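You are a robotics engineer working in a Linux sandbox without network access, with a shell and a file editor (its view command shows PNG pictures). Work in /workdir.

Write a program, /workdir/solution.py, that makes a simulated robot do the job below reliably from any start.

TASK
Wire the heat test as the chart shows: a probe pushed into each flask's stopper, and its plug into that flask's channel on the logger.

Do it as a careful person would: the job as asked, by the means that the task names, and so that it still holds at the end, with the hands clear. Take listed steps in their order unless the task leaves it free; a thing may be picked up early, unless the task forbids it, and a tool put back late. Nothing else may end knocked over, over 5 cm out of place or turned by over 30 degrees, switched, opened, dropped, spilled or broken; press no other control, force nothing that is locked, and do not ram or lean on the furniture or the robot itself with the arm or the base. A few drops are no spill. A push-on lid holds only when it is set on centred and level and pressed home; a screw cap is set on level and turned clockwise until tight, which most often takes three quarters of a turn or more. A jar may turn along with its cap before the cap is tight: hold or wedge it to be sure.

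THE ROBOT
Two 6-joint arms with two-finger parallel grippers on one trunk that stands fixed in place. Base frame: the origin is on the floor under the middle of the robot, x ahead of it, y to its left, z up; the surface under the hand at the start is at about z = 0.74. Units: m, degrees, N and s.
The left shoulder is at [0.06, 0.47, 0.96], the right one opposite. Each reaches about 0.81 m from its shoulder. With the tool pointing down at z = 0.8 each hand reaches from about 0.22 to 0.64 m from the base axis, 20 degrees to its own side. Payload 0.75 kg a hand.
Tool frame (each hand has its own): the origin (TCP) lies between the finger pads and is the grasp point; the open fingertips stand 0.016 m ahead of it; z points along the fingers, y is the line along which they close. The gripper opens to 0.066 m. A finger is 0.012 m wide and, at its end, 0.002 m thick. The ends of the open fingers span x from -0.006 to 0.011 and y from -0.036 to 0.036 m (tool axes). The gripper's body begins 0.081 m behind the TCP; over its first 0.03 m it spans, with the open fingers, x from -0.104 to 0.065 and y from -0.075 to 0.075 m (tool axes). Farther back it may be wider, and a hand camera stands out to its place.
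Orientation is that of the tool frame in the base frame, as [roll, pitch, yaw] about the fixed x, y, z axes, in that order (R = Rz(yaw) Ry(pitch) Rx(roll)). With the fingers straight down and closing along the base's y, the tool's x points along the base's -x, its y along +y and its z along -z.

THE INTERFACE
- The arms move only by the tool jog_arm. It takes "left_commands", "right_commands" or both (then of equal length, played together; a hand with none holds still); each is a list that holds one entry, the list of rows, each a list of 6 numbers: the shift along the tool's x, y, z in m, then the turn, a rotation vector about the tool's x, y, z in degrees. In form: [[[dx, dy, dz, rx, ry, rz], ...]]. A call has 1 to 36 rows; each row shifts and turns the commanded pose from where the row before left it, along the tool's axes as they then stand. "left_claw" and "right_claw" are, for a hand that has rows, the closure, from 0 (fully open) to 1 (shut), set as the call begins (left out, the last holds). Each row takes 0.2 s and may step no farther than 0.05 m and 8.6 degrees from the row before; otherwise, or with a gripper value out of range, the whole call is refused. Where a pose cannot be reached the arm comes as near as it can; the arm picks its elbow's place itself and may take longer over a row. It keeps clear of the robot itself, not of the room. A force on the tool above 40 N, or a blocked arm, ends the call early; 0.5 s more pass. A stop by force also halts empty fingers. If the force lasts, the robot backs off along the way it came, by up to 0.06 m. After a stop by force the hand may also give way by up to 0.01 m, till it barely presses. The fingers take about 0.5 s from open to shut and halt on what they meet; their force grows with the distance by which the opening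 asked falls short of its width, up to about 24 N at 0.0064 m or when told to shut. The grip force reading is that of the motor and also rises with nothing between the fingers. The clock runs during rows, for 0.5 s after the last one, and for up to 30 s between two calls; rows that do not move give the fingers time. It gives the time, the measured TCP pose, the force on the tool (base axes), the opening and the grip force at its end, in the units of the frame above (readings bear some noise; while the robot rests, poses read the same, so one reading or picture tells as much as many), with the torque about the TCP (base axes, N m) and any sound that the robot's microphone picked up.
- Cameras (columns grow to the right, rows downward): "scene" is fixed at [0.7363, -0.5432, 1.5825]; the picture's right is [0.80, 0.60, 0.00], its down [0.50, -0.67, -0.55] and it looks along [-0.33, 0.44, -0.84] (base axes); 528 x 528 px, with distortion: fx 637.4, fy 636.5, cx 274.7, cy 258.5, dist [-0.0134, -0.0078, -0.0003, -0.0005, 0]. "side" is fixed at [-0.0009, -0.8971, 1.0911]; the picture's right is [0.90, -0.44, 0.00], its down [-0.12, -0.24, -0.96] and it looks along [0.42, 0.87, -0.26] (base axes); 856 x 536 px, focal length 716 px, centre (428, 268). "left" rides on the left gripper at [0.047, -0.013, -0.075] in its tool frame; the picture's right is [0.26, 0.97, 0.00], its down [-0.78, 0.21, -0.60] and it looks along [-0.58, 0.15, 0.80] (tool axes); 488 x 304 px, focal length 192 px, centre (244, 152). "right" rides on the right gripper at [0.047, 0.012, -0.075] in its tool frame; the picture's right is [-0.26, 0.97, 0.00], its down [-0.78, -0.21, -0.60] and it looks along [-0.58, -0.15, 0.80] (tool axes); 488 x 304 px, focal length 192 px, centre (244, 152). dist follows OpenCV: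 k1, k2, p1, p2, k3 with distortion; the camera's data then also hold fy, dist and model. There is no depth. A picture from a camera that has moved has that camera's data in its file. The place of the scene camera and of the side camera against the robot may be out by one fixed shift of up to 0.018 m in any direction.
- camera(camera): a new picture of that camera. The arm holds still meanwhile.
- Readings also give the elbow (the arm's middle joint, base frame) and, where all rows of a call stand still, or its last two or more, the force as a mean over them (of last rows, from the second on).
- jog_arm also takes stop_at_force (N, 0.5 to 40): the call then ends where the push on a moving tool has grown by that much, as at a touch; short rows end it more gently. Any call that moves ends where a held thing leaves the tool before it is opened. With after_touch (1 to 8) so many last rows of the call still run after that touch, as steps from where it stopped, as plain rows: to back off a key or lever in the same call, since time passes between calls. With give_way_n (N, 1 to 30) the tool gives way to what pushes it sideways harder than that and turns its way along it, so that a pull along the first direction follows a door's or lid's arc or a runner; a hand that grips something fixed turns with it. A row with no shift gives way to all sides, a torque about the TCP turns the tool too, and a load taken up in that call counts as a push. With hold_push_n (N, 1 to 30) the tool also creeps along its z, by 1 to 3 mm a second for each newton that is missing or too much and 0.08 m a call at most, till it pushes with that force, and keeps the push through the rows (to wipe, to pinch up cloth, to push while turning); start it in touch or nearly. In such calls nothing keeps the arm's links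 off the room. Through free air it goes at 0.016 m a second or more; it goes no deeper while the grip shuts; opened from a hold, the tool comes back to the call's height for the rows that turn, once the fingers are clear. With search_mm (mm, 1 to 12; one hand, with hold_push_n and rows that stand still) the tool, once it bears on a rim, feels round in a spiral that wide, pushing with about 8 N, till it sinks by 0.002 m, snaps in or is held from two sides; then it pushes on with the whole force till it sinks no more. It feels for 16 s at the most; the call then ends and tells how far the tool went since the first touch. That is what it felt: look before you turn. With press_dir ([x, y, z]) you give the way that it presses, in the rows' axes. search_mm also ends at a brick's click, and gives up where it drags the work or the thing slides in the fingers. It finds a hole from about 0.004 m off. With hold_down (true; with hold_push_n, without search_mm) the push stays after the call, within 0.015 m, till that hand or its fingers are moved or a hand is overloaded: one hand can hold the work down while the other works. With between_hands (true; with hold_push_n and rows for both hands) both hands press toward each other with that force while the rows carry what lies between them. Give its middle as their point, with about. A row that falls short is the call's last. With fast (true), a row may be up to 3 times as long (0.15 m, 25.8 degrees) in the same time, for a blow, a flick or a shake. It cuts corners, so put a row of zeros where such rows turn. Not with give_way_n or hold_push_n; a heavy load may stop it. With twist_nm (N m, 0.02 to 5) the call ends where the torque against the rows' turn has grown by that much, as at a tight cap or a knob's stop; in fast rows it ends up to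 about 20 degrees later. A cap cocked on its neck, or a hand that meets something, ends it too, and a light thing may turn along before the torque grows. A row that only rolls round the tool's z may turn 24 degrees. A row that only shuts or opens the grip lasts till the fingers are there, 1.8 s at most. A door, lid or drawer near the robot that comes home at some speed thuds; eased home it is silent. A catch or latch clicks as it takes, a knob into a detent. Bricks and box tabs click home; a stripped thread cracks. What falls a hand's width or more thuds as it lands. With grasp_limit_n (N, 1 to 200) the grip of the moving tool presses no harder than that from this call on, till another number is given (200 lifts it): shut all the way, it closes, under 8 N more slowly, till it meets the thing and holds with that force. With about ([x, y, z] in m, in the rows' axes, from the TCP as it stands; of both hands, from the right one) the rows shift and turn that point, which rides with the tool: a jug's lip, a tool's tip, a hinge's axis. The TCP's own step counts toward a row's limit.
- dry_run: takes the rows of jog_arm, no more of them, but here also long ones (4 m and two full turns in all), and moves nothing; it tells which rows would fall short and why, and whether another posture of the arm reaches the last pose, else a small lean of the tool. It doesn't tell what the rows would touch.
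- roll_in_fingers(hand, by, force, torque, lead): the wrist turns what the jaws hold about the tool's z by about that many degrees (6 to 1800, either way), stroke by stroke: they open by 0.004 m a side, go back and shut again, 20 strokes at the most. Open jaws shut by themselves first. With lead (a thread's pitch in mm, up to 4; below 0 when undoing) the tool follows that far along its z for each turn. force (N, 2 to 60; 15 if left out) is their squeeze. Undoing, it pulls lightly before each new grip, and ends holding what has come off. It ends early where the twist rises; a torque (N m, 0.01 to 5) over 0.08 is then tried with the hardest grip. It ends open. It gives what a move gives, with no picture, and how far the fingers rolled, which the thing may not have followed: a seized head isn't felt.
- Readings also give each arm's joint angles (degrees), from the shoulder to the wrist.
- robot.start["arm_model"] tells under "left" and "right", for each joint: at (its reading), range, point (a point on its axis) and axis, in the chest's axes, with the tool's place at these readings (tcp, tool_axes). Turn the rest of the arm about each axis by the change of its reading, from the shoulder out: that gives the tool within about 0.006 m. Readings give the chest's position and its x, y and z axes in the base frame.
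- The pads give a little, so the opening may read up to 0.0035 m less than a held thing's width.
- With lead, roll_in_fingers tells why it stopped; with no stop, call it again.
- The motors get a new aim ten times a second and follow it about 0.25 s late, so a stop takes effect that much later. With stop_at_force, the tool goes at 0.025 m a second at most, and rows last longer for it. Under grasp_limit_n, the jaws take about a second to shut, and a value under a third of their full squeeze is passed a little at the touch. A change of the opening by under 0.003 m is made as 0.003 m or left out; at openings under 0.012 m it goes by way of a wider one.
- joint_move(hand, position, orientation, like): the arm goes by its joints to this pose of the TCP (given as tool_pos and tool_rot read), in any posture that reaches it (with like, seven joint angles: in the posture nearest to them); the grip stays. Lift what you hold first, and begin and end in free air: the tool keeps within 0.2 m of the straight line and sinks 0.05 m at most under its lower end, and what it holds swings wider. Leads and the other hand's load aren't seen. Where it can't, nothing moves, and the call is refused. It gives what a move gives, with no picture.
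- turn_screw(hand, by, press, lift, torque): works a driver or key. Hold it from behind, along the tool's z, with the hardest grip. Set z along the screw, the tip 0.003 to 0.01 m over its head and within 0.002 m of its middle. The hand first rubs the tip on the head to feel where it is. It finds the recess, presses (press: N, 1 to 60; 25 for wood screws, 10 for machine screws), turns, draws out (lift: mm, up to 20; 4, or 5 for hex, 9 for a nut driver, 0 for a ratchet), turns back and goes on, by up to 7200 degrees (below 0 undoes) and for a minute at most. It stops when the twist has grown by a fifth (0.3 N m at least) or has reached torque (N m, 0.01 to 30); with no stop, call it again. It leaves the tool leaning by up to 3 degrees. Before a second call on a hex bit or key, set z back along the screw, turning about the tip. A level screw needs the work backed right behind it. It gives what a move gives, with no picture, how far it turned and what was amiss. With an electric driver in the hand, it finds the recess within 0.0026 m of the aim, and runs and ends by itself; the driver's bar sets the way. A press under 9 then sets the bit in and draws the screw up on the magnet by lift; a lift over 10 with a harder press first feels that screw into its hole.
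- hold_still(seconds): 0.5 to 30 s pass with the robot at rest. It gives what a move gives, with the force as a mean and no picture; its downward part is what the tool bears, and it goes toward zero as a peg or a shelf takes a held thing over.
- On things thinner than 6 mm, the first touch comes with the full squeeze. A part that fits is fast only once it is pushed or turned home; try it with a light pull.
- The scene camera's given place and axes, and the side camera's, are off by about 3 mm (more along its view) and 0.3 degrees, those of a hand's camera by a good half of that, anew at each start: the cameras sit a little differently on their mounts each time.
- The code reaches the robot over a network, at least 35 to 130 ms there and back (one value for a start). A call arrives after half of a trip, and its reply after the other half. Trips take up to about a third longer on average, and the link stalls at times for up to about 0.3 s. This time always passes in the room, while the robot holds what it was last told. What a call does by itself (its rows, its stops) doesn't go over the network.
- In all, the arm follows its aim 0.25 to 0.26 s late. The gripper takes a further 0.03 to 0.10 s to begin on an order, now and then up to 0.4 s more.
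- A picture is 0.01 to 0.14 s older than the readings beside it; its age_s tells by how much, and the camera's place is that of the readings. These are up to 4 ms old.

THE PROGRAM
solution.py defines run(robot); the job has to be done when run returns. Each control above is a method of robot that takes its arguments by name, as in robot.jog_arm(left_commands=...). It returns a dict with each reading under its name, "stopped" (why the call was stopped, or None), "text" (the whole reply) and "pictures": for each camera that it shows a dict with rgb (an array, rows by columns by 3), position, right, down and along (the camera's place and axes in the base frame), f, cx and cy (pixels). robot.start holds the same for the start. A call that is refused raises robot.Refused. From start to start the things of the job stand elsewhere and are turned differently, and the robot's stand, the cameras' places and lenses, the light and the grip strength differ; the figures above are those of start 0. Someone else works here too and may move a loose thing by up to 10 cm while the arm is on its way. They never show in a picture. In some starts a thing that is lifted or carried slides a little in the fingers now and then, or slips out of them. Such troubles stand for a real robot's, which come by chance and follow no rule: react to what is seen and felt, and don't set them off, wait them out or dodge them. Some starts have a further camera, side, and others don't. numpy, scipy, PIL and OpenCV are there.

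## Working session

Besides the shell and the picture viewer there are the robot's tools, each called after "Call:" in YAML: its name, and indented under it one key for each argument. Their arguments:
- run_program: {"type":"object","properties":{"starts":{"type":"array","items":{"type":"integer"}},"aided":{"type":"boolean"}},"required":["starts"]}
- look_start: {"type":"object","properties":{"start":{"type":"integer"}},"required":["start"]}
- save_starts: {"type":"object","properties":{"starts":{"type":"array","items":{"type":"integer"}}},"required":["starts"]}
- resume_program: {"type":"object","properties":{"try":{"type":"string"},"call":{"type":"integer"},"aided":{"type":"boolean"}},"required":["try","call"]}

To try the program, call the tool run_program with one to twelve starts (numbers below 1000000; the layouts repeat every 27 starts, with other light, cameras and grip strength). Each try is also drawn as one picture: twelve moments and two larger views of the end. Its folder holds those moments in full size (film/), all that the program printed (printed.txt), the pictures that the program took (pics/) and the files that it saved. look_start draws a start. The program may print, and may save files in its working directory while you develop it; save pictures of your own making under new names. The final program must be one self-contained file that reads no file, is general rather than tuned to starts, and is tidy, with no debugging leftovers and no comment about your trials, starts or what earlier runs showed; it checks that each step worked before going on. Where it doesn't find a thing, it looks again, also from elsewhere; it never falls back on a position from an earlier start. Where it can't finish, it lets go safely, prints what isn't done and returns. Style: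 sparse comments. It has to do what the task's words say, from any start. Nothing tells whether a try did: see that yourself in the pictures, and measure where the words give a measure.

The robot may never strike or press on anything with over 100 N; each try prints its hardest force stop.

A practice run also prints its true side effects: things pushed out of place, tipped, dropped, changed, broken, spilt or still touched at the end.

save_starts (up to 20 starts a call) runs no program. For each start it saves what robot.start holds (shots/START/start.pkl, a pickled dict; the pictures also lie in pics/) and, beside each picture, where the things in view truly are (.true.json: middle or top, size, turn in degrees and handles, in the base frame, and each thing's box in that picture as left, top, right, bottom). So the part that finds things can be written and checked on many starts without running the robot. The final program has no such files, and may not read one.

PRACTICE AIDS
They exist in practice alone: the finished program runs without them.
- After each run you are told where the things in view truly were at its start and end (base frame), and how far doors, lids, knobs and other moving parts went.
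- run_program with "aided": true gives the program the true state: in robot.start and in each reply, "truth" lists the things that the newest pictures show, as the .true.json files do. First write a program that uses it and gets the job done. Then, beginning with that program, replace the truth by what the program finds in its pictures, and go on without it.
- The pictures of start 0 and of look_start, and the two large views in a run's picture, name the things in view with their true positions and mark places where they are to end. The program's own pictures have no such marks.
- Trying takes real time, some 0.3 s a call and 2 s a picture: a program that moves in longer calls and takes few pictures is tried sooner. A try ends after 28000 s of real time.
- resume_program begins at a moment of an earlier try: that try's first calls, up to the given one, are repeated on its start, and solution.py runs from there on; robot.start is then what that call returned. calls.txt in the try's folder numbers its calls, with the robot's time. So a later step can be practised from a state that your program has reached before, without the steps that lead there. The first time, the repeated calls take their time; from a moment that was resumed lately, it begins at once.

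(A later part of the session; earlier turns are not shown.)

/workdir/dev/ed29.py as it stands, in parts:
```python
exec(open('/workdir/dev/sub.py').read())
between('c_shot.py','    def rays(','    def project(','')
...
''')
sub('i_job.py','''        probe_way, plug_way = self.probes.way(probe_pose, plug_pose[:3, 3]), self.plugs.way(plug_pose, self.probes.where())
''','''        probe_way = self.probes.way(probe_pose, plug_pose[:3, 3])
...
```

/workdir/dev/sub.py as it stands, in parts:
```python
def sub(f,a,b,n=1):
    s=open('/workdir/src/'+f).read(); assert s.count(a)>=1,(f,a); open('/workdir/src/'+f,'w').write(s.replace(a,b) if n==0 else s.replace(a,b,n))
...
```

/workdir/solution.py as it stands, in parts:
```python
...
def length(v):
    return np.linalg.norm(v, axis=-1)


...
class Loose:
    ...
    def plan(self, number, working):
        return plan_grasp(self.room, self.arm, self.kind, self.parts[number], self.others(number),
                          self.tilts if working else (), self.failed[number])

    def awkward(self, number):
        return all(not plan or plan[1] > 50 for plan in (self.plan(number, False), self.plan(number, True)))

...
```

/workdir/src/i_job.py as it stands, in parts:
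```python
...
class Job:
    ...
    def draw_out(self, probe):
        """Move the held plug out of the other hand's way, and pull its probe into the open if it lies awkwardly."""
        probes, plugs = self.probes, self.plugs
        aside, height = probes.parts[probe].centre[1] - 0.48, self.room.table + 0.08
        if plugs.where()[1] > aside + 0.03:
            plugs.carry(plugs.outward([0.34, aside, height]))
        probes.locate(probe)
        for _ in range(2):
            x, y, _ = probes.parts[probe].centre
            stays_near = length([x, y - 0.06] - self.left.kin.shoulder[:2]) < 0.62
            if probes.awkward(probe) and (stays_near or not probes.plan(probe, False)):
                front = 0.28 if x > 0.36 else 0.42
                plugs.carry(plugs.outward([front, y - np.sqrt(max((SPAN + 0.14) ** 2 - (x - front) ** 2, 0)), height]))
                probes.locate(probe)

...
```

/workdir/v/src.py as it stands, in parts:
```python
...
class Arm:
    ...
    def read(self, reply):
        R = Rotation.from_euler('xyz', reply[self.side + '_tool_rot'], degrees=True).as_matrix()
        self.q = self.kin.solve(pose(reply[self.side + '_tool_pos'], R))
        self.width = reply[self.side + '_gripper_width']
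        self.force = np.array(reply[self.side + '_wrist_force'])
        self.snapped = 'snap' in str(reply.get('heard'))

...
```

View /workdir/v/a.png

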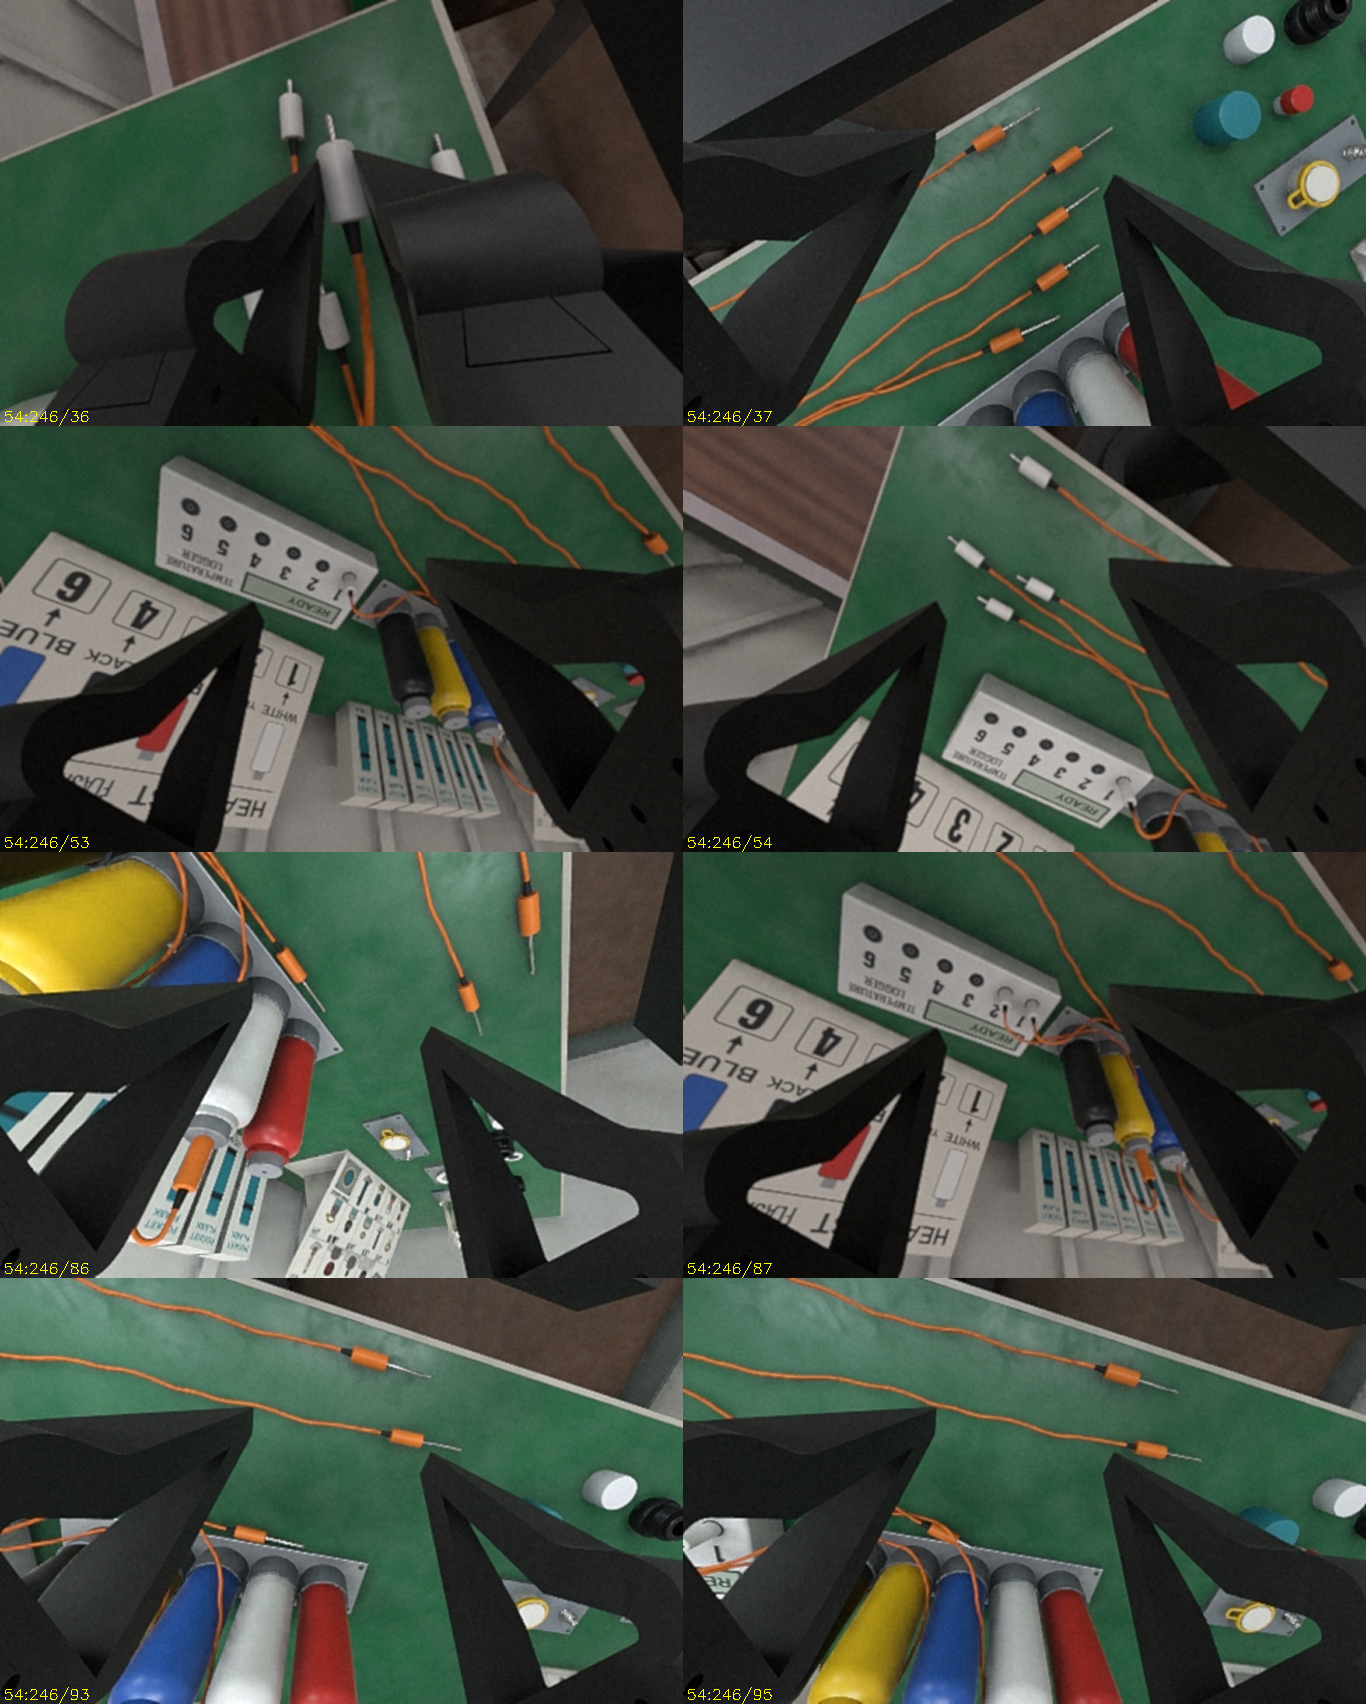

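View /workdir/v/b.png

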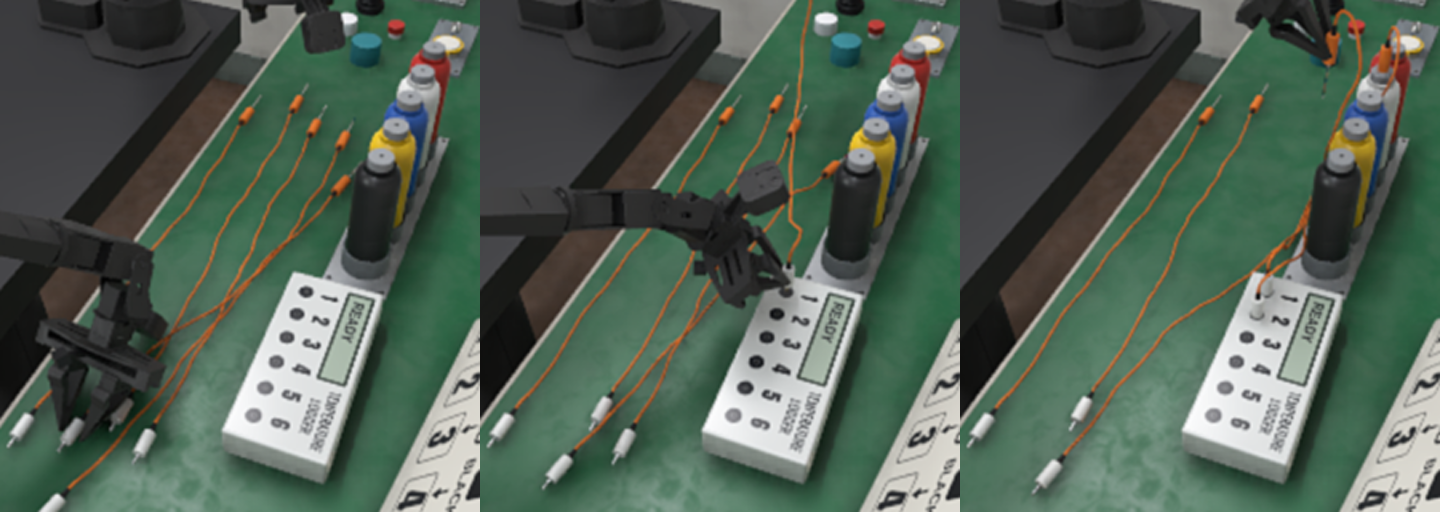

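```bash
cd /workdir && python3 - <<'E'
import re,glob
for d in sorted(glob.glob('runs/05[45]_*')+glob.glob('runs/03[5-9]_*')+glob.glob('runs/04[0-2]_*')):
    try: L=open(d+'/out.txt').read().split('\n')
    except: continue
    seats=0;scans=0;state=0
    for l in L:
        if 'seat True' in l: seats+=1
        if '] yaw' in l: scans=0
        if 'scan probe' in l: scans+=1
        if '] plans' in l: pl=l.split('plans')[1]
        if '== grasp probe' in l and scans>1 and prev=='plug': print(d[5:],'wired',seats//2,'scans',scans,pl,l.split('probe')[1])
        if '== grasp' in l: prev=l.split()[4]
E
```

```text
035_start111 wired 2 scans 2  None 48  3 [0.496  0.2853] [0.3  0.95] [20. 28.  0.]
035_start74 wired 0 scans 3  None 58  4 [ 0.5104 -0.0299] [0.46 0.89] [ 0. 28.  0.]
035_start83 wired 0 scans 3  35 48  4 [0.4794 0.1744] [0.32 0.95] [43. 15. -6.]
035_start93 wired 0 scans 2  45 48  4 [0.4343 0.3024] [0.19 0.98] [43. 21. -6.]
039_start101 wired 0 scans 3  None 56  4 [ 0.5114 -0.0257] [0.54 0.84] [ 0. 28.  0.]
040_start128 wired 0 scans 3  None 57  4 [ 0.5109 -0.024 ] [0.44 0.9 ] [ 0. 28.  0.]
040_start133 wired 1 scans 3  35 43  4 [0.4679 0.2416] [0.3  0.95] [43. 15. -6.]
041_start155 wired 0 scans 3  None 56  4 [ 0.5117 -0.0281] [0.54 0.84] [ 0. 28.  0.]
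041_start155 wired 2 scans 3  None 74  4 [ 0.5352 -0.0104] [0.59 0.81] [ 20.  35. -12.]
041_start182 wired 0 scans 3  None 57  4 [ 0.5092 -0.0355] [0.54 0.84] [ 0. 28.  0.]
041_start182 wired 4 scans 2  31 84  4 [ 0.5218 -0.0738] [ 0.51 -0.86] [43. -8.  0.]
041_start86 wired 1 scans 3  67 48  3 [0.4814 0.1173] [0.33 0.95] [43. 21. -6.]
054_start246 wired 2 scans 2  35 48  4 [0.4938 0.2774] [0.48 0.88] [43. 15. -6.]
055_start261 wired 0 scans 3  43 48  4 [0.4355 0.186 ] [0.3  0.95] [43. 21. -6.]
```

```bash
cd /workdir && python3 - <<'E'
exec(open('/workdir/dev/sub.py').read())
sub('i_job.py','''        """Move the held plug out of the other hand's way, and pull its probe into the open if it lies awkwardly."""
''','''        """Move the held plug out of the other hand's way, and pull its probe into the open if it lies awkwardly.

        Once leads are wired this is a last resort: the probe may end up inside a loop of their slack.
        """
''')
sub('i_job.py','''            stays_near = length([x, y - 0.06] - self.left.kin.shoulder[:2]) < 0.62
            if probes.awkward(probe) and (stays_near or not probes.plan(probe, False)):
''','''            harmless = length([x, y - 0.06] - self.left.kin.shoulder[:2]) < 0.62 and not self.plugged
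            if probes.awkward(probe) and (harmless or not probes.plan(probe, False)):
''')
E
python3 build.py dev - && python3 -m py_compile solution.py && awk 'length>120' src/*.py | grep -v debug; cp -r src dev/src_ctx14a
```

```text
(no output)
```

Call:
run_program:
  starts: [259,261,252,246,262,263,273,268,265,277,286,288]

```text
start 259: the program ran to its end; ended at 985 s after 817 calls; force stops 0; side effects: none; picture: runs/056_start259/film.png
truly, at the start (base frame, m): probe lead middle [0.261, 0.021, 0.743]; temperature probe middle [0.262, 0.365, 0.747], turned -1.0 degrees; logger plug middle [0.255, -0.302, 0.747], turned 179.0 degrees; probe lead middle [0.315, 0.069, 0.743]; temperature probe middle [0.309, 0.401, 0.747], turned 1.0 degrees; logger plug middle [0.318, -0.242, 0.747], turned -179.0 degrees; probe lead middle [0.358, 0.092, 0.743]; temperature probe middle [0.357, 0.436, 0.747], turned 0.0 degrees; logger plug middle [0.357, -0.231, 0.747], turned 180.0 degrees; probe lead middle [0.401, 0.075, 0.743]; temperature probe middle [0.395, 0.407, 0.747], turned 1.0 degrees; logger plug middle [0.402, -0.236, 0.747], turned -179.0 degrees; probe lead middle [0.46, -0.015, 0.743]; temperature probe middle [0.467, 0.329, 0.747], turned -2.0 degrees; logger plug middle [0.446, -0.338, 0.747], turned 178.0 degrees; test flask middle [0.545, 0.202, 0.839], turned -90.0 degrees
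truly, at the end (base frame, m): probe lead middle [0.513, 0.077, 0.881]; temperature probe middle [0.545, 0.268, 0.931], turned 25.0 degrees; logger plug middle [0.514, -0.155, 0.804], turned 153.0 degrees; probe lead middle [0.545, 0.088, 0.865]; temperature probe middle [0.545, 0.136, 0.931], turned 22.0 degrees; logger plug middle [0.507, -0.079, 0.804], turned 164.0 degrees; probe lead middle [0.514, 0.197, 0.877]; temperature probe middle [0.545, 0.4, 0.931], turned 39.0 degrees; logger plug middle [0.503, -0.041, 0.804], turned 169.0 degrees; probe lead middle [0.518, 0.145, 0.847]; temperature probe middle [0.545, 0.202, 0.931], turned 16.0 degrees; logger plug middle [0.499, -0.004, 0.804], turned 174.0 degrees; probe lead middle [0.518, 0.217, 0.84]; temperature probe middle [0.545, 0.334, 0.931], turned 36.0 degrees; logger plug middle [0.495, 0.034, 0.804], turned 178.0 degrees; test flask middle [0.545, 0.4, 0.839], turned -90.0 degrees
[c817 p142] All leads are wired as the chart shows.

start 261: the program ran to its end; ended at 2313 s after 1568 calls; force stops 0; side effects: none; picture: runs/056_start261/film.png
truly, at the start (base frame, m): probe lead middle [0.209, 0.091, 0.743]; temperature probe middle [0.211, 0.435, 0.747], turned -1.0 degrees; logger plug middle [0.202, -0.232, 0.747], turned 179.0 degrees; probe lead middle [0.295, -0.045, 0.743]; temperature probe middle [0.266, 0.285, 0.747], turned 5.0 degrees; logger plug middle [0.318, -0.355, 0.747], turned -175.0 degrees; probe lead middle [0.431, -0.037, 0.742]; temperature probe middle [0.427, 0.307, 0.747], turned 1.0 degrees; logger plug middle [0.433, -0.36, 0.747], turned -179.0 degrees; probe lead middle [0.345, 0.052, 0.743]; temperature probe middle [0.342, 0.384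, 0.747], turned 0.0 degrees; logger plug middle [0.343, -0.259, 0.747], turned -180.0 degrees; probe lead middle [0.387, 0.032, 0.743]; temperature probe middle [0.38, 0.376, 0.747], turned 1.0 degrees; logger plug middle [0.387, -0.291, 0.747], turned -179.0 degrees; test flask middle [0.495, 0.152, 0.839], turned -90.0 degrees
truly, at the end (base frame, m): probe lead middle [0.465, 0.14, 0.876]; temperature probe middle [0.495, 0.35, 0.931], turned 35.0 degrees; logger plug middle [0.442, -0.097, 0.804], turned 173.0 degrees; probe lead middle [0.481, 0.079, 0.852]; temperature probe middle [0.495, 0.152, 0.931], turned 21.0 degrees; logger plug middle [0.437, -0.06, 0.804], turned 173.0 degrees; probe lead middle [0.483, 0.005, 0.878]; temperature probe middle [0.495, 0.218, 0.931], turned -26.0 degrees; logger plug middle [0.456, -0.211, 0.804], turned -21.0 degrees; probe lead middle [0.424, -0.023, 0.785]; temperature probe middle [0.35, 0.226, 0.748], turned -130.0 degrees; logger plug middle [0.448, -0.289, 0.748], turned 31.0 degrees; probe lead middle [0.445, 0.134, 0.837]; temperature probe middle [0.495, 0.284, 0.931], turned -22.0 degrees; logger plug middle [0.432, -0.022, 0.804], turned -155.0 degrees; test flask middle [0.495, 0.35, 0.839], turned -90.0 degrees
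[c149 p44] Trying again with the plug for socket 1: the logger has moved.
[c199 p54] Trying again with the plug for socket 1: another lead lies on the one that was lifted.
[c397 p88] Trying again with the plug for socket 2: another lead lies on the one that was lifted.
[c599 p121] Trying again with the plug for socket 3: another lead lies on the one that was lifted.
[c820 p159] Trying again with the plug for socket 4: another lead lies on the one that was lifted.
[c858 p166] Trying again with the plug for socket 4: another lead lies on the one that was lifted.
[c908 p179] Trying again with the plug for socket 4: no single probe followed a plug.
[c957 p192] Trying again with the plug for sock

start 252: the program ran to its end; ended at 1024 s after 902 calls; force stops 0; side effects: none; picture: runs/056_start252/film.png
truly, at the start (base frame, m): probe lead middle [0.259, 0.008, 0.743]; temperature probe middle [0.264, 0.352, 0.747], turned -1.0 degrees; logger plug middle [0.251, -0.315, 0.747], turned 179.0 degrees; probe lead middle [0.311, 0.03, 0.743]; temperature probe middle [0.319, 0.362, 0.747], turned -2.0 degrees; logger plug middle [0.301, -0.281, 0.747], turned 178.0 degrees; probe lead middle [0.358, 0.042, 0.743]; temperature probe middle [0.357, 0.386, 0.747], turned 0.0 degrees; logger plug middle [0.357, -0.281, 0.747], turned 180.0 degrees; probe lead middle [0.396, 0.081, 0.743]; temperature probe middle [0.393, 0.413, 0.747], turned 0.0 degrees; logger plug middle [0.396, -0.23, 0.747], turned -180.0 degrees; probe lead middle [0.466, 0.013, 0.743]; temperature probe middle [0.478, 0.357, 0.747], turned -2.0 degrees; logger plug middle [0.449, -0.309, 0.747], turned 178.0 degrees; temperature logger middle [0.553, -0.098, 0.765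], turned -86.0 degrees
truly, at the end (base frame, m): probe lead middle [0.518, 0.028, 0.875]; temperature probe middle [0.545, 0.218, 0.931], turned 20.0 degrees; logger plug middle [0.526, -0.195, 0.804], turned 158.0 degrees; probe lead middle [0.53, 0.043, 0.862]; temperature probe middle [0.545, 0.086, 0.931], turned 23.0 degrees; logger plug middle [0.521, -0.119, 0.804], turned 169.0 degrees; probe lead middle [0.523, 0.153, 0.88]; temperature probe middle [0.545, 0.35, 0.931], turned 29.0 degrees; logger plug middle [0.519, -0.081, 0.804], turned 169.0 degrees; probe lead middle [0.534, 0.115, 0.87]; temperature probe middle [0.545, 0.152, 0.931], turned 21.0 degrees; logger plug middle [0.517, -0.043, 0.804], turned 174.0 degrees; probe lead middle [0.531, 0.178, 0.842]; temperature probe middle [0.545, 0.284, 0.931], turned 27.0 degrees; logger plug middle [0.514, -0.005, 0.804], turned 179.0 degrees; test flask middle [0.545, 0.35, 0.839], turned -90.0 degrees
[c902 p143] All leads are wired as the chart shows.

start 246: the program ran to its end; ended at 1040 s after 852 calls; force stops 0; side effects: none; picture: runs/056_start246/film.png
truly, at the start (base frame, m): probe lead middle [0.263, 0.106, 0.743]; temperature probe middle [0.261, 0.45, 0.747], turned 0.0 degrees; logger plug middle [0.259, -0.217, 0.747], turned 180.0 degrees; probe lead middle [0.405, 0.017, 0.743]; temperature probe middle [0.468, 0.343, 0.747], turned -11.0 degrees; logger plug middle [0.345, -0.288, 0.747], turned 169.0 degrees; probe lead middle [0.342, 0.17, 0.743]; temperature probe middle [0.327, 0.514, 0.747], turned 2.0 degrees; logger plug middle [0.354, -0.153, 0.747], turned -178.0 degrees; probe lead middle [0.39, 0.131, 0.743]; temperature probe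 middle [0.377, 0.463, 0.747], turned 2.0 degrees; logger plug middle [0.399, -0.18, 0.747], turned -178.0 degrees; probe lead middle [0.44, 0.125, 0.743]; temperature probe middle [0.43, 0.468, 0.747], turned 1.0 degrees; logger plug middle [0.443, -0.198, 0.747], turned -179.0 degrees; test flask middle [0.545, 0.45, 0.839], turned -90.0 degrees
truly, at the end (base frame, m): probe lead middle [0.518, 0.111, 0.898]; temperature probe middle [0.545, 0.318, 0.931], turned 30.0 degrees; logger plug middle [0.509, -0.122, 0.804], turned 159.0 degrees; probe lead middle [0.524, 0.236, 0.9]; temperature probe middle [0.545, 0.45, 0.931], turned 48.0 degrees; logger plug middle [0.504, -0.008, 0.804], turned 174.0 degrees; probe lead middle [0.507, 0.125, 0.856]; temperature probe middle [0.546, 0.185, 0.931], turned 20.0 degrees; logger plug middle [0.505, -0.046, 0.804], turned 169.0 degrees; probe lead middle [0.521, 0.186, 0.846]; temperature probe middle [0.545, 0.252, 0.931], turned 13.0 degrees; logger plug middle [0.502, 0.03, 0.804], turned -177.0 degrees; probe lead middle [0.522, 0.261, 0.837]; temperature probe middle [0.545, 0.384, 0.931], turned 37.0 degrees; logger plug middle [0.5, 0.068, 0.804], turned -173.0 degrees; test flask middle [0.545, 0.45, 0.839], turned -90.0 degrees
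[c852 p153] All leads are wired as the chart shows.

start 262: the program ran to its end; ended at 1018 s after 838 calls; force stops 0; side effects: none; picture: runs/056_start262/film.png
truly, at the start (base frame, m): probe lead middle [0.227, 0.009, 0.743]; temperature probe middle [0.227, 0.353, 0.747], turned 0.0 degrees; logger plug middle [0.222, -0.314, 0.747], turned 180.0 degrees; probe lead middle [0.269, 0.042, 0.743]; temperature probe middle [0.267, 0.374, 0.747], turned 0.0 degrees; logger plug middle [0.267, -0.269, 0.747], turned 180.0 degrees; probe lead middle [0.311, 0.017, 0.743]; temperature probe middle [0.311, 0.361, 0.747], turned 0.0 degrees; logger plug middle [0.309, -0.306, 0.747], turned 180.0 degrees; probe lead middle [0.349, 0.042, 0.743]; temperature probe middle [0.347, 0.374, 0.747], turned 0.0 degrees; logger plug middle [0.347, -0.269, 0.747], turned 180.0 degrees; probe lead middle [0.388, -0.04, 0.743]; temperature probe middle [0.416, 0.303, 0.747], turned -5.0 degrees; logger plug middle [0.356, -0.362, 0.747], turned 175.0 degrees; test flask middle [0.495, 0.152, 0.839], turned -90.0 degrees
truly, at the end (base frame, m): probe lead middle [0.468, 0.011, 0.882]; temperature probe middle [0.495, 0.218, 0.931], turned 42.0 degrees; logger plug middle [0.481, -0.224, 0.804], turned 154.0 degrees; probe lead middle [0.467, 0.017, 0.871]; temperature probe middle [0.495, 0.085, 0.931], turned 21.0 degrees; logger plug middle [0.47, -0.149, 0.804], turned 160.0 degrees; probe lead middle [0.474, 0.134, 0.88]; temperature probe middle [0.495, 0.35, 0.931], turned 28.0 degrees; logger plug middle [0.465, -0.112, 0.804], turned 164.0 degrees; probe lead middle [0.486, 0.099, 0.856]; temperature probe middle [0.495, 0.152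, 0.931], turned 21.0 degrees; logger plug middle [0.459, -0.074, 0.804], turned 170.0 degrees; probe lead middle [0.478, 0.159, 0.838]; temperature probe middle [0.495, 0.284, 0.931], turned 25.0 degrees; logger plug middle [0.454, -0.037, 0.804], turned 160.0 degrees; test flask middle [0.495, 0.35, 0.839], turned -90.0 degrees
[c838 p143] All leads are wired as the chart shows.

start 263: the program ran to its end; ended at 1241 s after 1111 calls; force stops 0; side effects: none; picture: runs/056_start263/film.png
truly, at the start (base frame, m): probe lead middle [0.311, -0.024, 0.743]; temperature probe middle [0.304, 0.32, 0.747], turned 1.0 degrees; logger plug middle [0.312, -0.347, 0.747], turned -179.0 degrees; probe lead middle [0.364, -0.131, 0.743]; temperature probe middle [0.36, 0.201, 0.747], turned 0.0 degrees; logger plug middle [0.364, -0.442, 0.747], turned -180.0 degrees; probe lead middle [0.395, -0.019, 0.743]; temperature probe middle [0.375, 0.324, 0.747], turned 3.0 degrees; logger plug middle [0.41, -0.342, 0.747], turned -177.0 degrees; probe lead middle [0.516, -0.186, 0.743]; temperature probe middle [0.532, 0.146, 0.747], turned -3.0 degrees; logger plug middle [0.497, -0.496, 0.747], turned 177.0 degrees; probe lead middle [0.499, -0.076, 0.743]; temperature probe middle [0.506, 0.268, 0.747], turned -2.0 degrees; logger plug middle [0.486, -0.399, 0.747], turned 178.0 degrees; test flask middle [0.595, 0.118, 0.839], turned -90.0 degrees
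truly, at the end (base frame, m): probe lead middle [0.575, -0.096, 0.881]; temperature probe middle [0.596, 0.118, 0.931], turned 18.0 degrees; logger plug middle [0.579, -0.336, 0.804], turned 139.0 degrees; probe lead middle [0.572, -0.091, 0.856]; temperature probe middle [0.596, -0.014, 0.931], turned -10.0 degrees; logger plug middle [0.579, -0.26, 0.804], turned -142.0 degrees; probe lead middle [0.581, 0.031, 0.895]; temperature probe middle [0.595, 0.249, 0.931], turned 20.0 degrees; logger plug middle [0.578, -0.222, 0.804], turned -141.0 degrees; probe lead middle [0.571, 0.045, 0.849]; temperature probe middle [0.595, 0.184, 0.931], turned -24.0 degrees; logger plug middle [0.578, -0.146, 0.804], turned 162.0 degrees; probe lead middle [0.572, -0.01, 0.854]; temperature probe middle [0.595, 0.052, 0.931], turned 4.0 degrees; logger plug middle [0.578, -0.184, 0.804], turned 159.0 degrees; flask cup middle [0.44, 0.485, 0.76], turned -90.0 degrees
[c1111 p155] All leads are wired as the chart shows.

start 273: the program ran to its end; ended at 2558 s after 1700 calls; force stops 0; side effects: heat lead probe is still touched; picture: runs/056_start273/film.png
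truly, at the start (base frame, m): probe lead middle [0.263, 0.106, 0.743]; temperature probe middle [0.261, 0.45, 0.747], turned 0.0 degrees; logger plug middle [0.259, -0.217, 0.747], turned 180.0 degrees; probe lead middle [0.405, 0.017, 0.743]; temperature probe middle [0.468, 0.343, 0.747], turned -11.0 degrees; logger plug middle [0.345, -0.288, 0.747], turned 169.0 degrees; probe lead middle [0.342, 0.17, 0.743]; temperature probe middle [0.327, 0.514, 0.747], turned 2.0 degrees; logger plug middle [0.354, -0.153, 0.747], turned -178.0 degrees; probe lead middle [0.39, 0.131, 0.743]; temperature probe middle [0.377, 0.463, 0.747], turned 2.0 degrees; logger plug middle [0.399, -0.18, 0.747], turned -178.0 degrees; probe lead middle [0.44, 0.125, 0.743]; temperature probe middle [0.43, 0.468, 0.747], turned 1.0 degrees; logger plug middle [0.443, -0.198, 0.747], turned -179.0 degrees; temperature logger middle [0.538, -0.025, 0.765], turned -87.0 degrees
truly, at the end (base frame, m): probe lead middle [0.263, 0.106, 0.743]; temperature probe middle [0.261, 0.45, 0.747], turned 0.0 degrees; logger plug middle [0.259, -0.217, 0.747], turned 180.0 degrees; probe lead middle [0.516, 0.221, 0.874]; temperature probe middle [0.521, 0.411, 0.844], turned 31.0 degrees; logger plug middle [0.504, -0.008, 0.804], turned -176.0 degrees; probe lead middle [0.514, 0.124, 0.884]; temperature probe middle [0.543, 0.177, 0.981], turned 14.0 degrees; logger plug middle [0.505, -0.046, 0.804], turned 169.0 degrees; probe lead middle [0.526, 0.205, 0.842]; temperature probe middle [0.545, 0.252, 0.931], turned 64.0 degrees; logger plug middle [0.502, 0.03, 0.804], turned 179.0 degrees; probe lead middle [0.519, 0.267, 0.837]; temperature probe middle [0.545, 0.384, 0.931], turned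 38.0 degrees; logger plug middle [0.5, 0.068, 0.804], turned -171.0 degrees; test flask middle [0.545, 0.186, 0.839], turned -90.0 degrees
[c733 p89] Trying again with the probe for socket 2: a probe did not find its opening.
[c1112 p128] Trying again with the probe for socket 3: the probe is not seen between the fingers.
[c1112 p128] Going on although a probe has slipped out.
[c1161 p150] Trying again with the probe for socket 3: a probe was not found.
[c1211 p172] Trying again with the probe for socket 3: a probe was not found.
[c1253 p190] Trying again with the probe for socket 3: a probe lies where it cannot be gripped.
[c1277 p199] Trying again with the probe for socket 3: a probe is not where it was.
[c1308 p209] Trying again with the probe for socket 3: the fingers did not close on a probe alone.
[c1333 p218] Trying agai

start 268: the program ran to its end; ended at 1028 s after 857 calls; force stops 0; side effects: none; picture: runs/056_start268/film.png
truly, at the start (base frame, m): probe lead middle [0.265, 0.126, 0.743]; temperature probe middle [0.267, 0.47, 0.747], turned -1.0 degrees; logger plug middle [0.259, -0.197, 0.747], turned 179.0 degrees; probe lead middle [0.286, 0.029, 0.743]; temperature probe middle [0.309, 0.36, 0.747], turned -4.0 degrees; logger plug middle [0.262, -0.281, 0.747], turned 176.0 degrees; probe lead middle [0.348, 0.09, 0.743]; temperature probe middle [0.35, 0.434, 0.747], turned -1.0 degrees; logger plug middle [0.343, -0.233, 0.747], turned 179.0 degrees; probe lead middle [0.443, 0.168, 0.743]; temperature probe middle [0.491, 0.496, 0.747], turned -8.0 degrees; logger plug middle [0.395, -0.14, 0.747], turned 171.0 degrees; probe lead middle [0.457, 0.016, 0.743]; temperature probe middle [0.482, 0.36, 0.747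], turned -6.0 degrees; logger plug middle [0.427, -0.305, 0.747], turned 175.0 degrees; temperature logger middle [0.523, -0.057, 0.765], turned -93.0 degrees
truly, at the end (base frame, m): probe lead middle [0.502, 0.075, 0.876]; temperature probe middle [0.545, 0.268, 0.931], turned 15.0 degrees; logger plug middle [0.485, -0.151, 0.804], turned 158.0 degrees; probe lead middle [0.503, 0.083, 0.861]; temperature probe middle [0.545, 0.136, 0.931], turned 11.0 degrees; logger plug middle [0.489, -0.075, 0.804], turned 164.0 degrees; probe lead middle [0.511, 0.2, 0.878]; temperature probe middle [0.545, 0.4, 0.931], turned 34.0 degrees; logger plug middle [0.491, -0.037, 0.804], turned 164.0 degrees; probe lead middle [0.525, 0.161, 0.851]; temperature probe middle [0.546, 0.202, 0.931], turned 21.0 degrees; logger plug middle [0.492, 0.001, 0.804], turned 174.0 degrees; probe lead middle [0.518, 0.219, 0.84]; temperature probe middle [0.545, 0.334, 0.931], turned 37.0 degrees; logger plug middle [0.494, 0.039, 0.804], turned 178.0 degrees; test flask middle [0.545, 0.4, 0.839], turned -90.0 degrees
[c857 p142] All leads are wired as the chart shows.

start 265: the program ran to its end; ended at 925 s after 781 calls; force stops 0; side effects: none; picture: runs/056_start265/film.png
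truly, at the start (base frame, m): probe lead middle [0.238, -0.071, 0.743]; temperature probe middle [0.219, 0.272, 0.747], turned 3.0 degrees; logger plug middle [0.252, -0.394, 0.747], turned -177.0 degrees; probe lead middle [0.262, 0.05, 0.743]; temperature probe middle [0.267, 0.382, 0.747], turned -1.0 degrees; logger plug middle [0.255, -0.261, 0.747], turned 179.0 degrees; probe lead middle [0.384, -0.074, 0.743]; temperature probe middle [0.42, 0.267, 0.747], turned -3.0 degrees; logger plug middle [0.349, -0.395, 0.747], turned 174.0 degrees; probe lead middle [0.332, 0.063, 0.743]; temperature probe middle [0.323, 0.395, 0.747], turned 1.0 degrees; logger plug middle [0.336, -0.248, 0.747], turned -179.0 degrees; probe lead middle [0.401, 0.091, 0.743]; temperature probe middle [0.418, 0.435, 0.747], turned -3.0 degrees; logger plug middle [0.385, -0.231, 0.747], turned 177.0 degrees; temperature logger middle [0.49, -0.132, 0.765], turned -91.0 degrees
truly, at the end (base frame, m): probe lead middle [0.462, 0.019, 0.855]; temperature probe middle [0.495, 0.086, 0.931], turned 35.0 degrees; logger plug middle [0.457, -0.15, 0.804], turned 166.0 degrees; probe lead middle [0.486, 0.002, 0.904]; temperature probe middle [0.494, 0.218, 0.931], turned 17.0 degrees; logger plug middle [0.456, -0.226, 0.804], turned 161.0 degrees; probe lead middle [0.477, 0.163, 0.841]; temperature probe middle [0.495, 0.284, 0.931], turned 23.0 degrees; logger plug middle [0.459, -0.036, 0.804], turned 163.0 degrees; probe lead middle [0.479, 0.134, 0.906]; temperature probe middle [0.495, 0.35, 0.931], turned 26.0 degrees; logger plug middle [0.458, -0.112, 0.804], turned 167.0 degrees; probe lead middle [0.478, 0.104, 0.855]; temperature probe middle [0.495, 0.152, 0.931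], turned -23.0 degrees; logger plug middle [0.458, -0.074, 0.804], turned -177.0 degrees; test flask middle [0.495, 0.35, 0.839], turned -90.0 degrees
[c781 p140] All leads are wired as the chart shows.

start 277: the program ran to its end; ended at 1195 s after 965 calls; force stops 0; side effects: none; picture: runs/056_start277/film.png
truly, at the start (base frame, m): probe lead middle [0.224, 0.056, 0.743]; temperature probe middle [0.225, 0.4, 0.747], turned -1.0 degrees; logger plug middle [0.218, -0.267, 0.747], turned 179.0 degrees; probe lead middle [0.263, 0.138, 0.743]; temperature probe middle [0.263, 0.47, 0.747], turned 0.0 degrees; logger plug middle [0.261, -0.173, 0.747], turned 180.0 degrees; probe lead middle [0.319, 0.112, 0.743]; temperature probe middle [0.309, 0.455, 0.747], turned 0.0 degrees; logger plug middle [0.319, -0.209, 0.747], turned -7.0 degrees; probe lead middle [0.33, -0.023, 0.743]; temperature probe middle [0.356, 0.306, 0.747], turned -7.0 degrees; logger plug middle [0.285, -0.328, 0.747], turned 170.0 degrees; probe lead middle [0.361, 0.085, 0.743]; temperature probe middle [0.369, 0.429, 0.747], turned -2.0 degrees; logger plug middle [0.346, -0.238, 0.747], turned 178.0 degrees; test flask middle [0.495, 0.202, 0.839], turned -90.0 degrees
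truly, at the end (base frame, m): probe lead middle [0.473, 0.202, 0.892]; temperature probe middle [0.495, 0.4, 0.931], turned 54.0 degrees; logger plug middle [0.47, -0.028, 0.804], turned 171.0 degrees; probe lead middle [0.478, 0.167, 0.859]; temperature probe middle [0.495, 0.202, 0.931], turned 22.0 degrees; logger plug middle [0.468, 0.01, 0.804], turned 175.0 degrees; probe lead middle [0.461, 0.077, 0.845]; temperature probe middle [0.495, 0.136, 0.931], turned 13.0 degrees; logger plug middle [0.472, -0.066, 0.804], turned 172.0 degrees; probe lead middle [0.471, 0.081, 0.881]; temperature probe middle [0.495, 0.268, 0.931], turned -4.0 degrees; logger plug middle [0.475, -0.142, 0.804], turned 170.0 degrees; probe lead middle [0.486, 0.231, 0.842]; temperature probe middle [0.495, 0.334, 0.931], turned 30.0 degrees; logger plug middle [0.467, 0.048, 0.804], turned -180.0 degrees; test flask middle [0.495, 0.4, 0.839], turned -90.0 degrees
[c289 p57] Trying again with the plug for socket 2: another lead lies on the one that was lifted.
[c965 p149] All leads are wired as the chart shows.

start 286: the program ran to its end; ended at 1052 s after 824 calls; force stops 0; side effects: none; picture: runs/056_start286/film.png
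truly, at the start (base frame, m): probe lead middle [0.261, 0.021, 0.743]; temperature probe middle [0.262, 0.365, 0.747], turned -1.0 degrees; logger plug middle [0.255, -0.302, 0.747], turned 179.0 degrees; probe lead middle [0.315, 0.069, 0.743]; temperature probe middle [0.309, 0.401, 0.747], turned 1.0 degrees; logger plug middle [0.318, -0.242, 0.747], turned -179.0 degrees; probe lead middle [0.358, 0.092, 0.743]; temperature probe middle [0.357, 0.436, 0.747], turned 0.0 degrees; logger plug middle [0.357, -0.231, 0.747], turned 180.0 degrees; probe lead middle [0.401, 0.075, 0.743]; temperature probe middle [0.395, 0.407, 0.747], turned 1.0 degrees; logger plug middle [0.402, -0.236, 0.747], turned -179.0 degrees; probe lead middle [0.46, -0.015, 0.743]; temperature probe middle [0.467, 0.329, 0.747], turned -2.0 degrees; logger plug middle [0.446, -0.338, 0.747], turned 178.0 degrees; test flask middle [0.545, 0.202, 0.839], turned -90.0 degrees
truly, at the end (base frame, m): probe lead middle [0.512, 0.072, 0.878]; temperature probe middle [0.545, 0.268, 0.931], turned 27.0 degrees; logger plug middle [0.514, -0.155, 0.804], turned 153.0 degrees; probe lead middle [0.537, 0.086, 0.868]; temperature probe middle [0.545, 0.136, 0.931], turned 22.0 degrees; logger plug middle [0.507, -0.079, 0.804], turned 164.0 degrees; probe lead middle [0.521, 0.195, 0.872]; temperature probe middle [0.545, 0.4, 0.931], turned 40.0 degrees; logger plug middle [0.503, -0.041, 0.804], turned 169.0 degrees; probe lead middle [0.529, 0.158, 0.844]; temperature probe middle [0.545, 0.202, 0.931], turned 14.0 degrees; logger plug middle [0.499, -0.004, 0.804], turned 174.0 degrees; probe lead middle [0.527, 0.197, 0.847]; temperature probe middle [0.545, 0.334, 0.931], turned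 37.0 degrees; logger plug middle [0.495, 0.034, 0.804], turned 179.0 degrees; test flask middle [0.545, 0.4, 0.839], turned -90.0 degrees
[c824 p140] All leads are wired as the chart shows.

start 288: the program ran to its end; ended at 1150 s after 928 calls; force stops 0; side effects: none; picture: runs/056_start288/film.png
truly, at the start (base frame, m): probe lead middle [0.209, 0.091, 0.743]; temperature probe middle [0.211, 0.435, 0.747], turned -1.0 degrees; logger plug middle [0.202, -0.232, 0.747], turned 179.0 degrees; probe lead middle [0.295, -0.045, 0.743]; temperature probe middle [0.266, 0.286, 0.747], turned 5.0 degrees; logger plug middle [0.318, -0.355, 0.747], turned -175.0 degrees; probe lead middle [0.431, -0.037, 0.742]; temperature probe middle [0.426, 0.307, 0.747], turned 1.0 degrees; logger plug middle [0.433, -0.36, 0.747], turned -179.0 degrees; probe lead middle [0.345, 0.052, 0.743]; temperature probe middle [0.342, 0.384, 0.747], turned 0.0 degrees; logger plug middle [0.343, -0.259, 0.747], turned -180.0 degrees; probe lead middle [0.387, 0.032, 0.743]; temperature probe middle [0.38, 0.376, 0.747], turned 1.0 degrees; logger plug middle [0.387, -0.291, 0.747], turned -179.0 degrees; test flask middle [0.495, 0.218, 0.839], turned -90.0 degrees
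truly, at the end (base frame, m): probe lead middle [0.463, 0.023, 0.89]; temperature probe middle [0.495, 0.218, 0.931], turned 67.0 degrees; logger plug middle [0.457, -0.203, 0.804], turned 158.0 degrees; probe lead middle [0.458, 0.03, 0.861]; temperature probe middle [0.495, 0.086, 0.931], turned 22.0 degrees; logger plug middle [0.455, -0.127, 0.804], turned 169.0 degrees; probe lead middle [0.482, 0.167, 0.84]; temperature probe middle [0.495, 0.284, 0.931], turned -18.0 degrees; logger plug middle [0.451, -0.013, 0.804], turned 171.0 degrees; probe lead middle [0.476, 0.145, 0.901]; temperature probe middle [0.495, 0.35, 0.931], turned 31.0 degrees; logger plug middle [0.453, -0.089, 0.804], turned -164.0 degrees; probe lead middle [0.491, 0.111, 0.853]; temperature probe middle [0.495, 0.152, 0.931], turned 22.0 degrees; logger plug middle [0.452, -0.051, 0.804], turned -161.0 degrees; test flask middle [0.495, 0.35, 0.839], turned -90.0 degrees
[c928 p159] All leads are wired as the chart shows.
```

```bash
cd /workdir; diff -r src dev/src_ctx14a && echo src same; grep -n "Trying\|== grasp\|seat\|Going\|lay \|lead over" runs/056_start273/out.txt | sed 's/  */ /g' | cut -c1-120 | head -48
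```

```text
src same
14:[c62 p29] == grasp plug 1 [ 0.4462 -0.2043] [ 0.01 -1. ] [0. 0. 0.]
19:[c71 p31] lay plug 1 [ 0.32 -0.2 ] [ 0. -1.] True
21:[c83 p32] == grasp plug 1 [ 0.3193 -0.1993] [-0.04 -1. ] [43. 0. 0.]
34:[c100 p37] == grasp probe 3 [0.4407 0.4007] [0.01 1. ] [43. 0. -6.]
77:[c171 p44] seat False 5.7
83:[c189 p45] seat True 0.5
116:[c241 p51] seat True -0.3
124:[c252 p56] == grasp plug 2 [ 0.403 -0.187] [ 0.03 -1. ] [43. 0. 0.]
137:[c270 p61] == grasp probe 1 [0.3876 0.4146] [-0.02 1. ] [43. 0. 0.]
175:[c337 p68] seat True 0.5
290:[c733 p89] Trying again with the probe for socket 2: a probe did not find its opening.
291:[c733 p89] lay probe 1 [0.38 0.5 ] [0. 1.] 0.5
295:[c746 p91] == grasp probe 1 [0.3788 0.502 ] [0.12 0.99] [43. 0. 0.]
333:[c817 p99] seat True 0.3
340:[c823 p102] == grasp plug 0 [ 0.3635 -0.2384] [-0.13 -0.99] [43. 0. 0.]
353:[c842 p108] == grasp probe 4 [0.4988 0.3423] [0.06 1. ] [20. 35. 0.]
389:[c910 p115] seat True 0.5
390:[c911 p115] lay probe 4 [0.38 0.46] [0. 1.] 0.5
392:[c923 p116] == grasp probe 4 [0.3689 0.4682] [-0.49 0.87] [43. 0. 0.]
462:[c1112 p128] Trying again with the probe for socket 3: the probe is not seen between the fingers.
463:[c1112 p128] Going on although a probe has slipped out.
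465:[c1161 p150] Trying again with the probe for socket 3: a probe was not found.
467:[c1211 p172] Trying again with the probe for socket 3: a probe was not found.
470:[c1253 p190] Trying again with the probe for socket 3: a probe lies where it cannot be gripped.
473:[c1272 p198] == grasp probe 4 [0.4022 0.0871] [-0.65 -0.76] [0. 0. 0.]
475:[c1277 p199] Trying again with the probe for socket 3: a probe is not where it was.
478:[c1296 p207] == grasp probe 4 [0.4022 0.0892] [-0.66 -0.75] [ 43. -15. 6.]
483:[c1308 p209] Trying again with the probe for socket 3: the fingers did not close on a probe alone.
486:[c1328 p217] == grasp probe 4 [0.4123 0.4707] [-0.77 0.64] [-20. 0. 0.]
488:[c1333 p218] Trying again with the probe for socket 3: a probe is not where it was.
491:[c1362 p229] == grasp probe 4 [0.3999 0.084 ] [-0.65 -0.76] [20. 0. 12.]
493:[c1367 p230] Trying again with the probe for socket 3: a probe is not where it was.
496:[c1392 p241] Trying again with the probe for socket 3: a probe lies where it cannot be gripped.
499:[c1411 p249] == grasp probe 4 [0.4081 0.4719] [-0.75 0.66] [ 20. 0. -12.]
501:[c1415 p250] Trying again with the probe for socket 3: a probe is not where it was.
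503:[c1473 p273] Trying again with the probe for socket 3: a probe was not found.
505:[c1527 p296] Trying again with the probe for socket 3: a probe was not found.
513:[c1589 p322] == grasp plug 3 [ 0.3587 -0.1594] [ 0.02 -1. ] [43. 0. 0.]
526:[c1617 p333] == grasp probe 2 [0.3379 0.4634] [-0.03 1. ] [43. 0. 0.]
561:[c1678 p340] seat True 0.3
```

```bash
cd /workdir && grep -h "touch\|  aim" runs/056_start273/out.txt | sed 's/  */ /g; s/ 0\. \] at/] at/' | cut -c1-70 | head -64 | paste - - 
```

```text
[c153 p43] aim [-1. 0.3] at [-0.3 -0.3 -2.2]	[c211 p50] touch [0.2 0.2] 3.5 0.0
[c219 p50] aim [-1.6 0.7] at [-3.3 2. -7.9]	[c321 p67] aim [-0.9 0.2] at [-0.1 -0.3 -2.4]
[c359 p73] touch [-4.2 -2.8] 2.6 0.0	[c366 p73] aim [-2.2 0.8] at [-1. 1.5 -0.1]
[c377 p73] aim [-2.8 0.3] at [-2.2 0.8 0.6]	[c387 p73] aim [-1.8 -0.5] at [-1.3 -0.6 0.5]
[c397 p73] aim [-3.2 1.8] at [-2.6 2.2 0.4]	[c406 p73] aim [-3.5 -0.] at [-1.9 -0.7 1.1]
[c415 p73] aim [-0.5 1.] at [1.4 0.5 0.8]	[c434 p77] touch [-14.1 0.4] 1.1 0.0
[c443 p77] aim [-2.2 0.8] at [-1.5 -0.2 0.1]	[c454 p77] aim [-2.8 1.8] at [-1.6 1.9 0.1]
[c464 p77] aim [-3.8 0.2] at [-3.5 -0.5 0.3]	[c474 p77] aim [-0.5 1.] at [0.4 1. 0. ]
[c484 p77] aim [-1.8 -1.3] at [-1.2 -1.7 0.1]	[c494 p77] aim [-3.8 1.8] at [-2.7 1. 0.3]
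[c513 p81] touch [-11. 1.6] 0.6 0.0	[c521 p81] aim [-2.2 0.8] at [-2.2 1.6 -0.1]
[c531 p81] aim [-2. -0.3] at [-1. -1. -0.3]	[c541 p81] aim [-3.2 0.2] at [-2.6 0. -0.5]
[c552 p81] aim [-0.8 1.3] at [ 1. 0.3 -0.1]	[c563 p81] aim [-1.8 2.3] at [-1.2 1.4 -0.5]
[c574 p81] aim [-3.8 1.8] at [-3. 3. -0.3]	[c595 p85] touch [0.5 6. ] 3.5 0.03
[c602 p85] aim [-2.2 0.8] at [-1.2 0.9 0.1]	[c614 p85] aim [-3.5 0.2] at [-2.2 -0.1 0. ]
[c624 p85] aim [-3. 2.3] at [-2.1 1.3 -0.2]	[c634 p85] aim [-0.8 -0.8] at [-0. -0.8 -0.2]
[c644 p85] aim [-0.2 1.8] at [ 0.2 0.6 -0.2]	[c653 p85] aim [-4.5 1.] at [-3.6 0.9 0.1]
[c674 p89] touch [-5.6 -2.6] 4.4 0.0	[c681 p89] aim [-2.2 0.8] at [-1.5 -0.7 0.5]
[c691 p89] aim [-2.8 1.5] at [-1.3 1.6 0.2]	[c701 p89] aim [-3.8 0.5] at [-3.3 0.1 0. ]
[c712 p89] aim [-0.2 0.8] at [0.9 0. 0.4]	[c720 p89] aim [-3.5 2.3] at [-3.1 1.5 0.1]
[c731 p89] aim [-2.2 -1.5] at [-2.2 -2.1 0.1]	[c777 p98] touch [ 0. -0.4] 4.8 0.0
[c785 p98] aim [-2.2 0.8] at [-0.6 0.9 -0.1]	[c796 p98] aim [-3. 0.5] at [-4.1 1.3 -8.6]
[c896 p114] aim [-0.6 0.4] at [-0.4 -0.4 -3.4]	[c954 p123] touch [0.3 0. ] 4.0 0.0
[c960 p123] aim [-2.3 1.6] at [-0.9 0.9 -0.1]	[c971 p123] aim [-3. 1.9] at [-0.8 1.7 -0.2]
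[c980 p123] aim [-3.4 1.6] at [-3. 1.1 0. ]	[c991 p123] aim [-2.4 3.1] at [-1.5 2.7 -0.3]
[c1002 p123] aim [-2.2 -0.1] at [-1. -0.1 -0.3]	[c1011 p123] aim [-3.4 2.7] at [-2.2 2.4 -0.4]
[c1032 p127] touch [-7.3 -2.8] 1.5 0.0	[c1039 p127] aim [-2.3 1.6] at [-1.2 1.3 -0.1]
[c1049 p127] aim [-3.3 1.8] at [-1.2 2.2 -0.4]	[c1059 p127] aim [-3.5 0.8] at [-2.5 1.5 -0.5]
[c1069 p127] aim [-2.2 3.5] at [-1.4 4.4 -0.9]	[c1080 p127] aim [-1.4 -0.2] at [-0. 0. -1.]
[c1089 p127] aim [-4. 2.7] at [-6.3 3.7 -7.5]	[c1663 p339] aim [-0.5 0.2] at [ 0.5 -0.6 -2.1]
```

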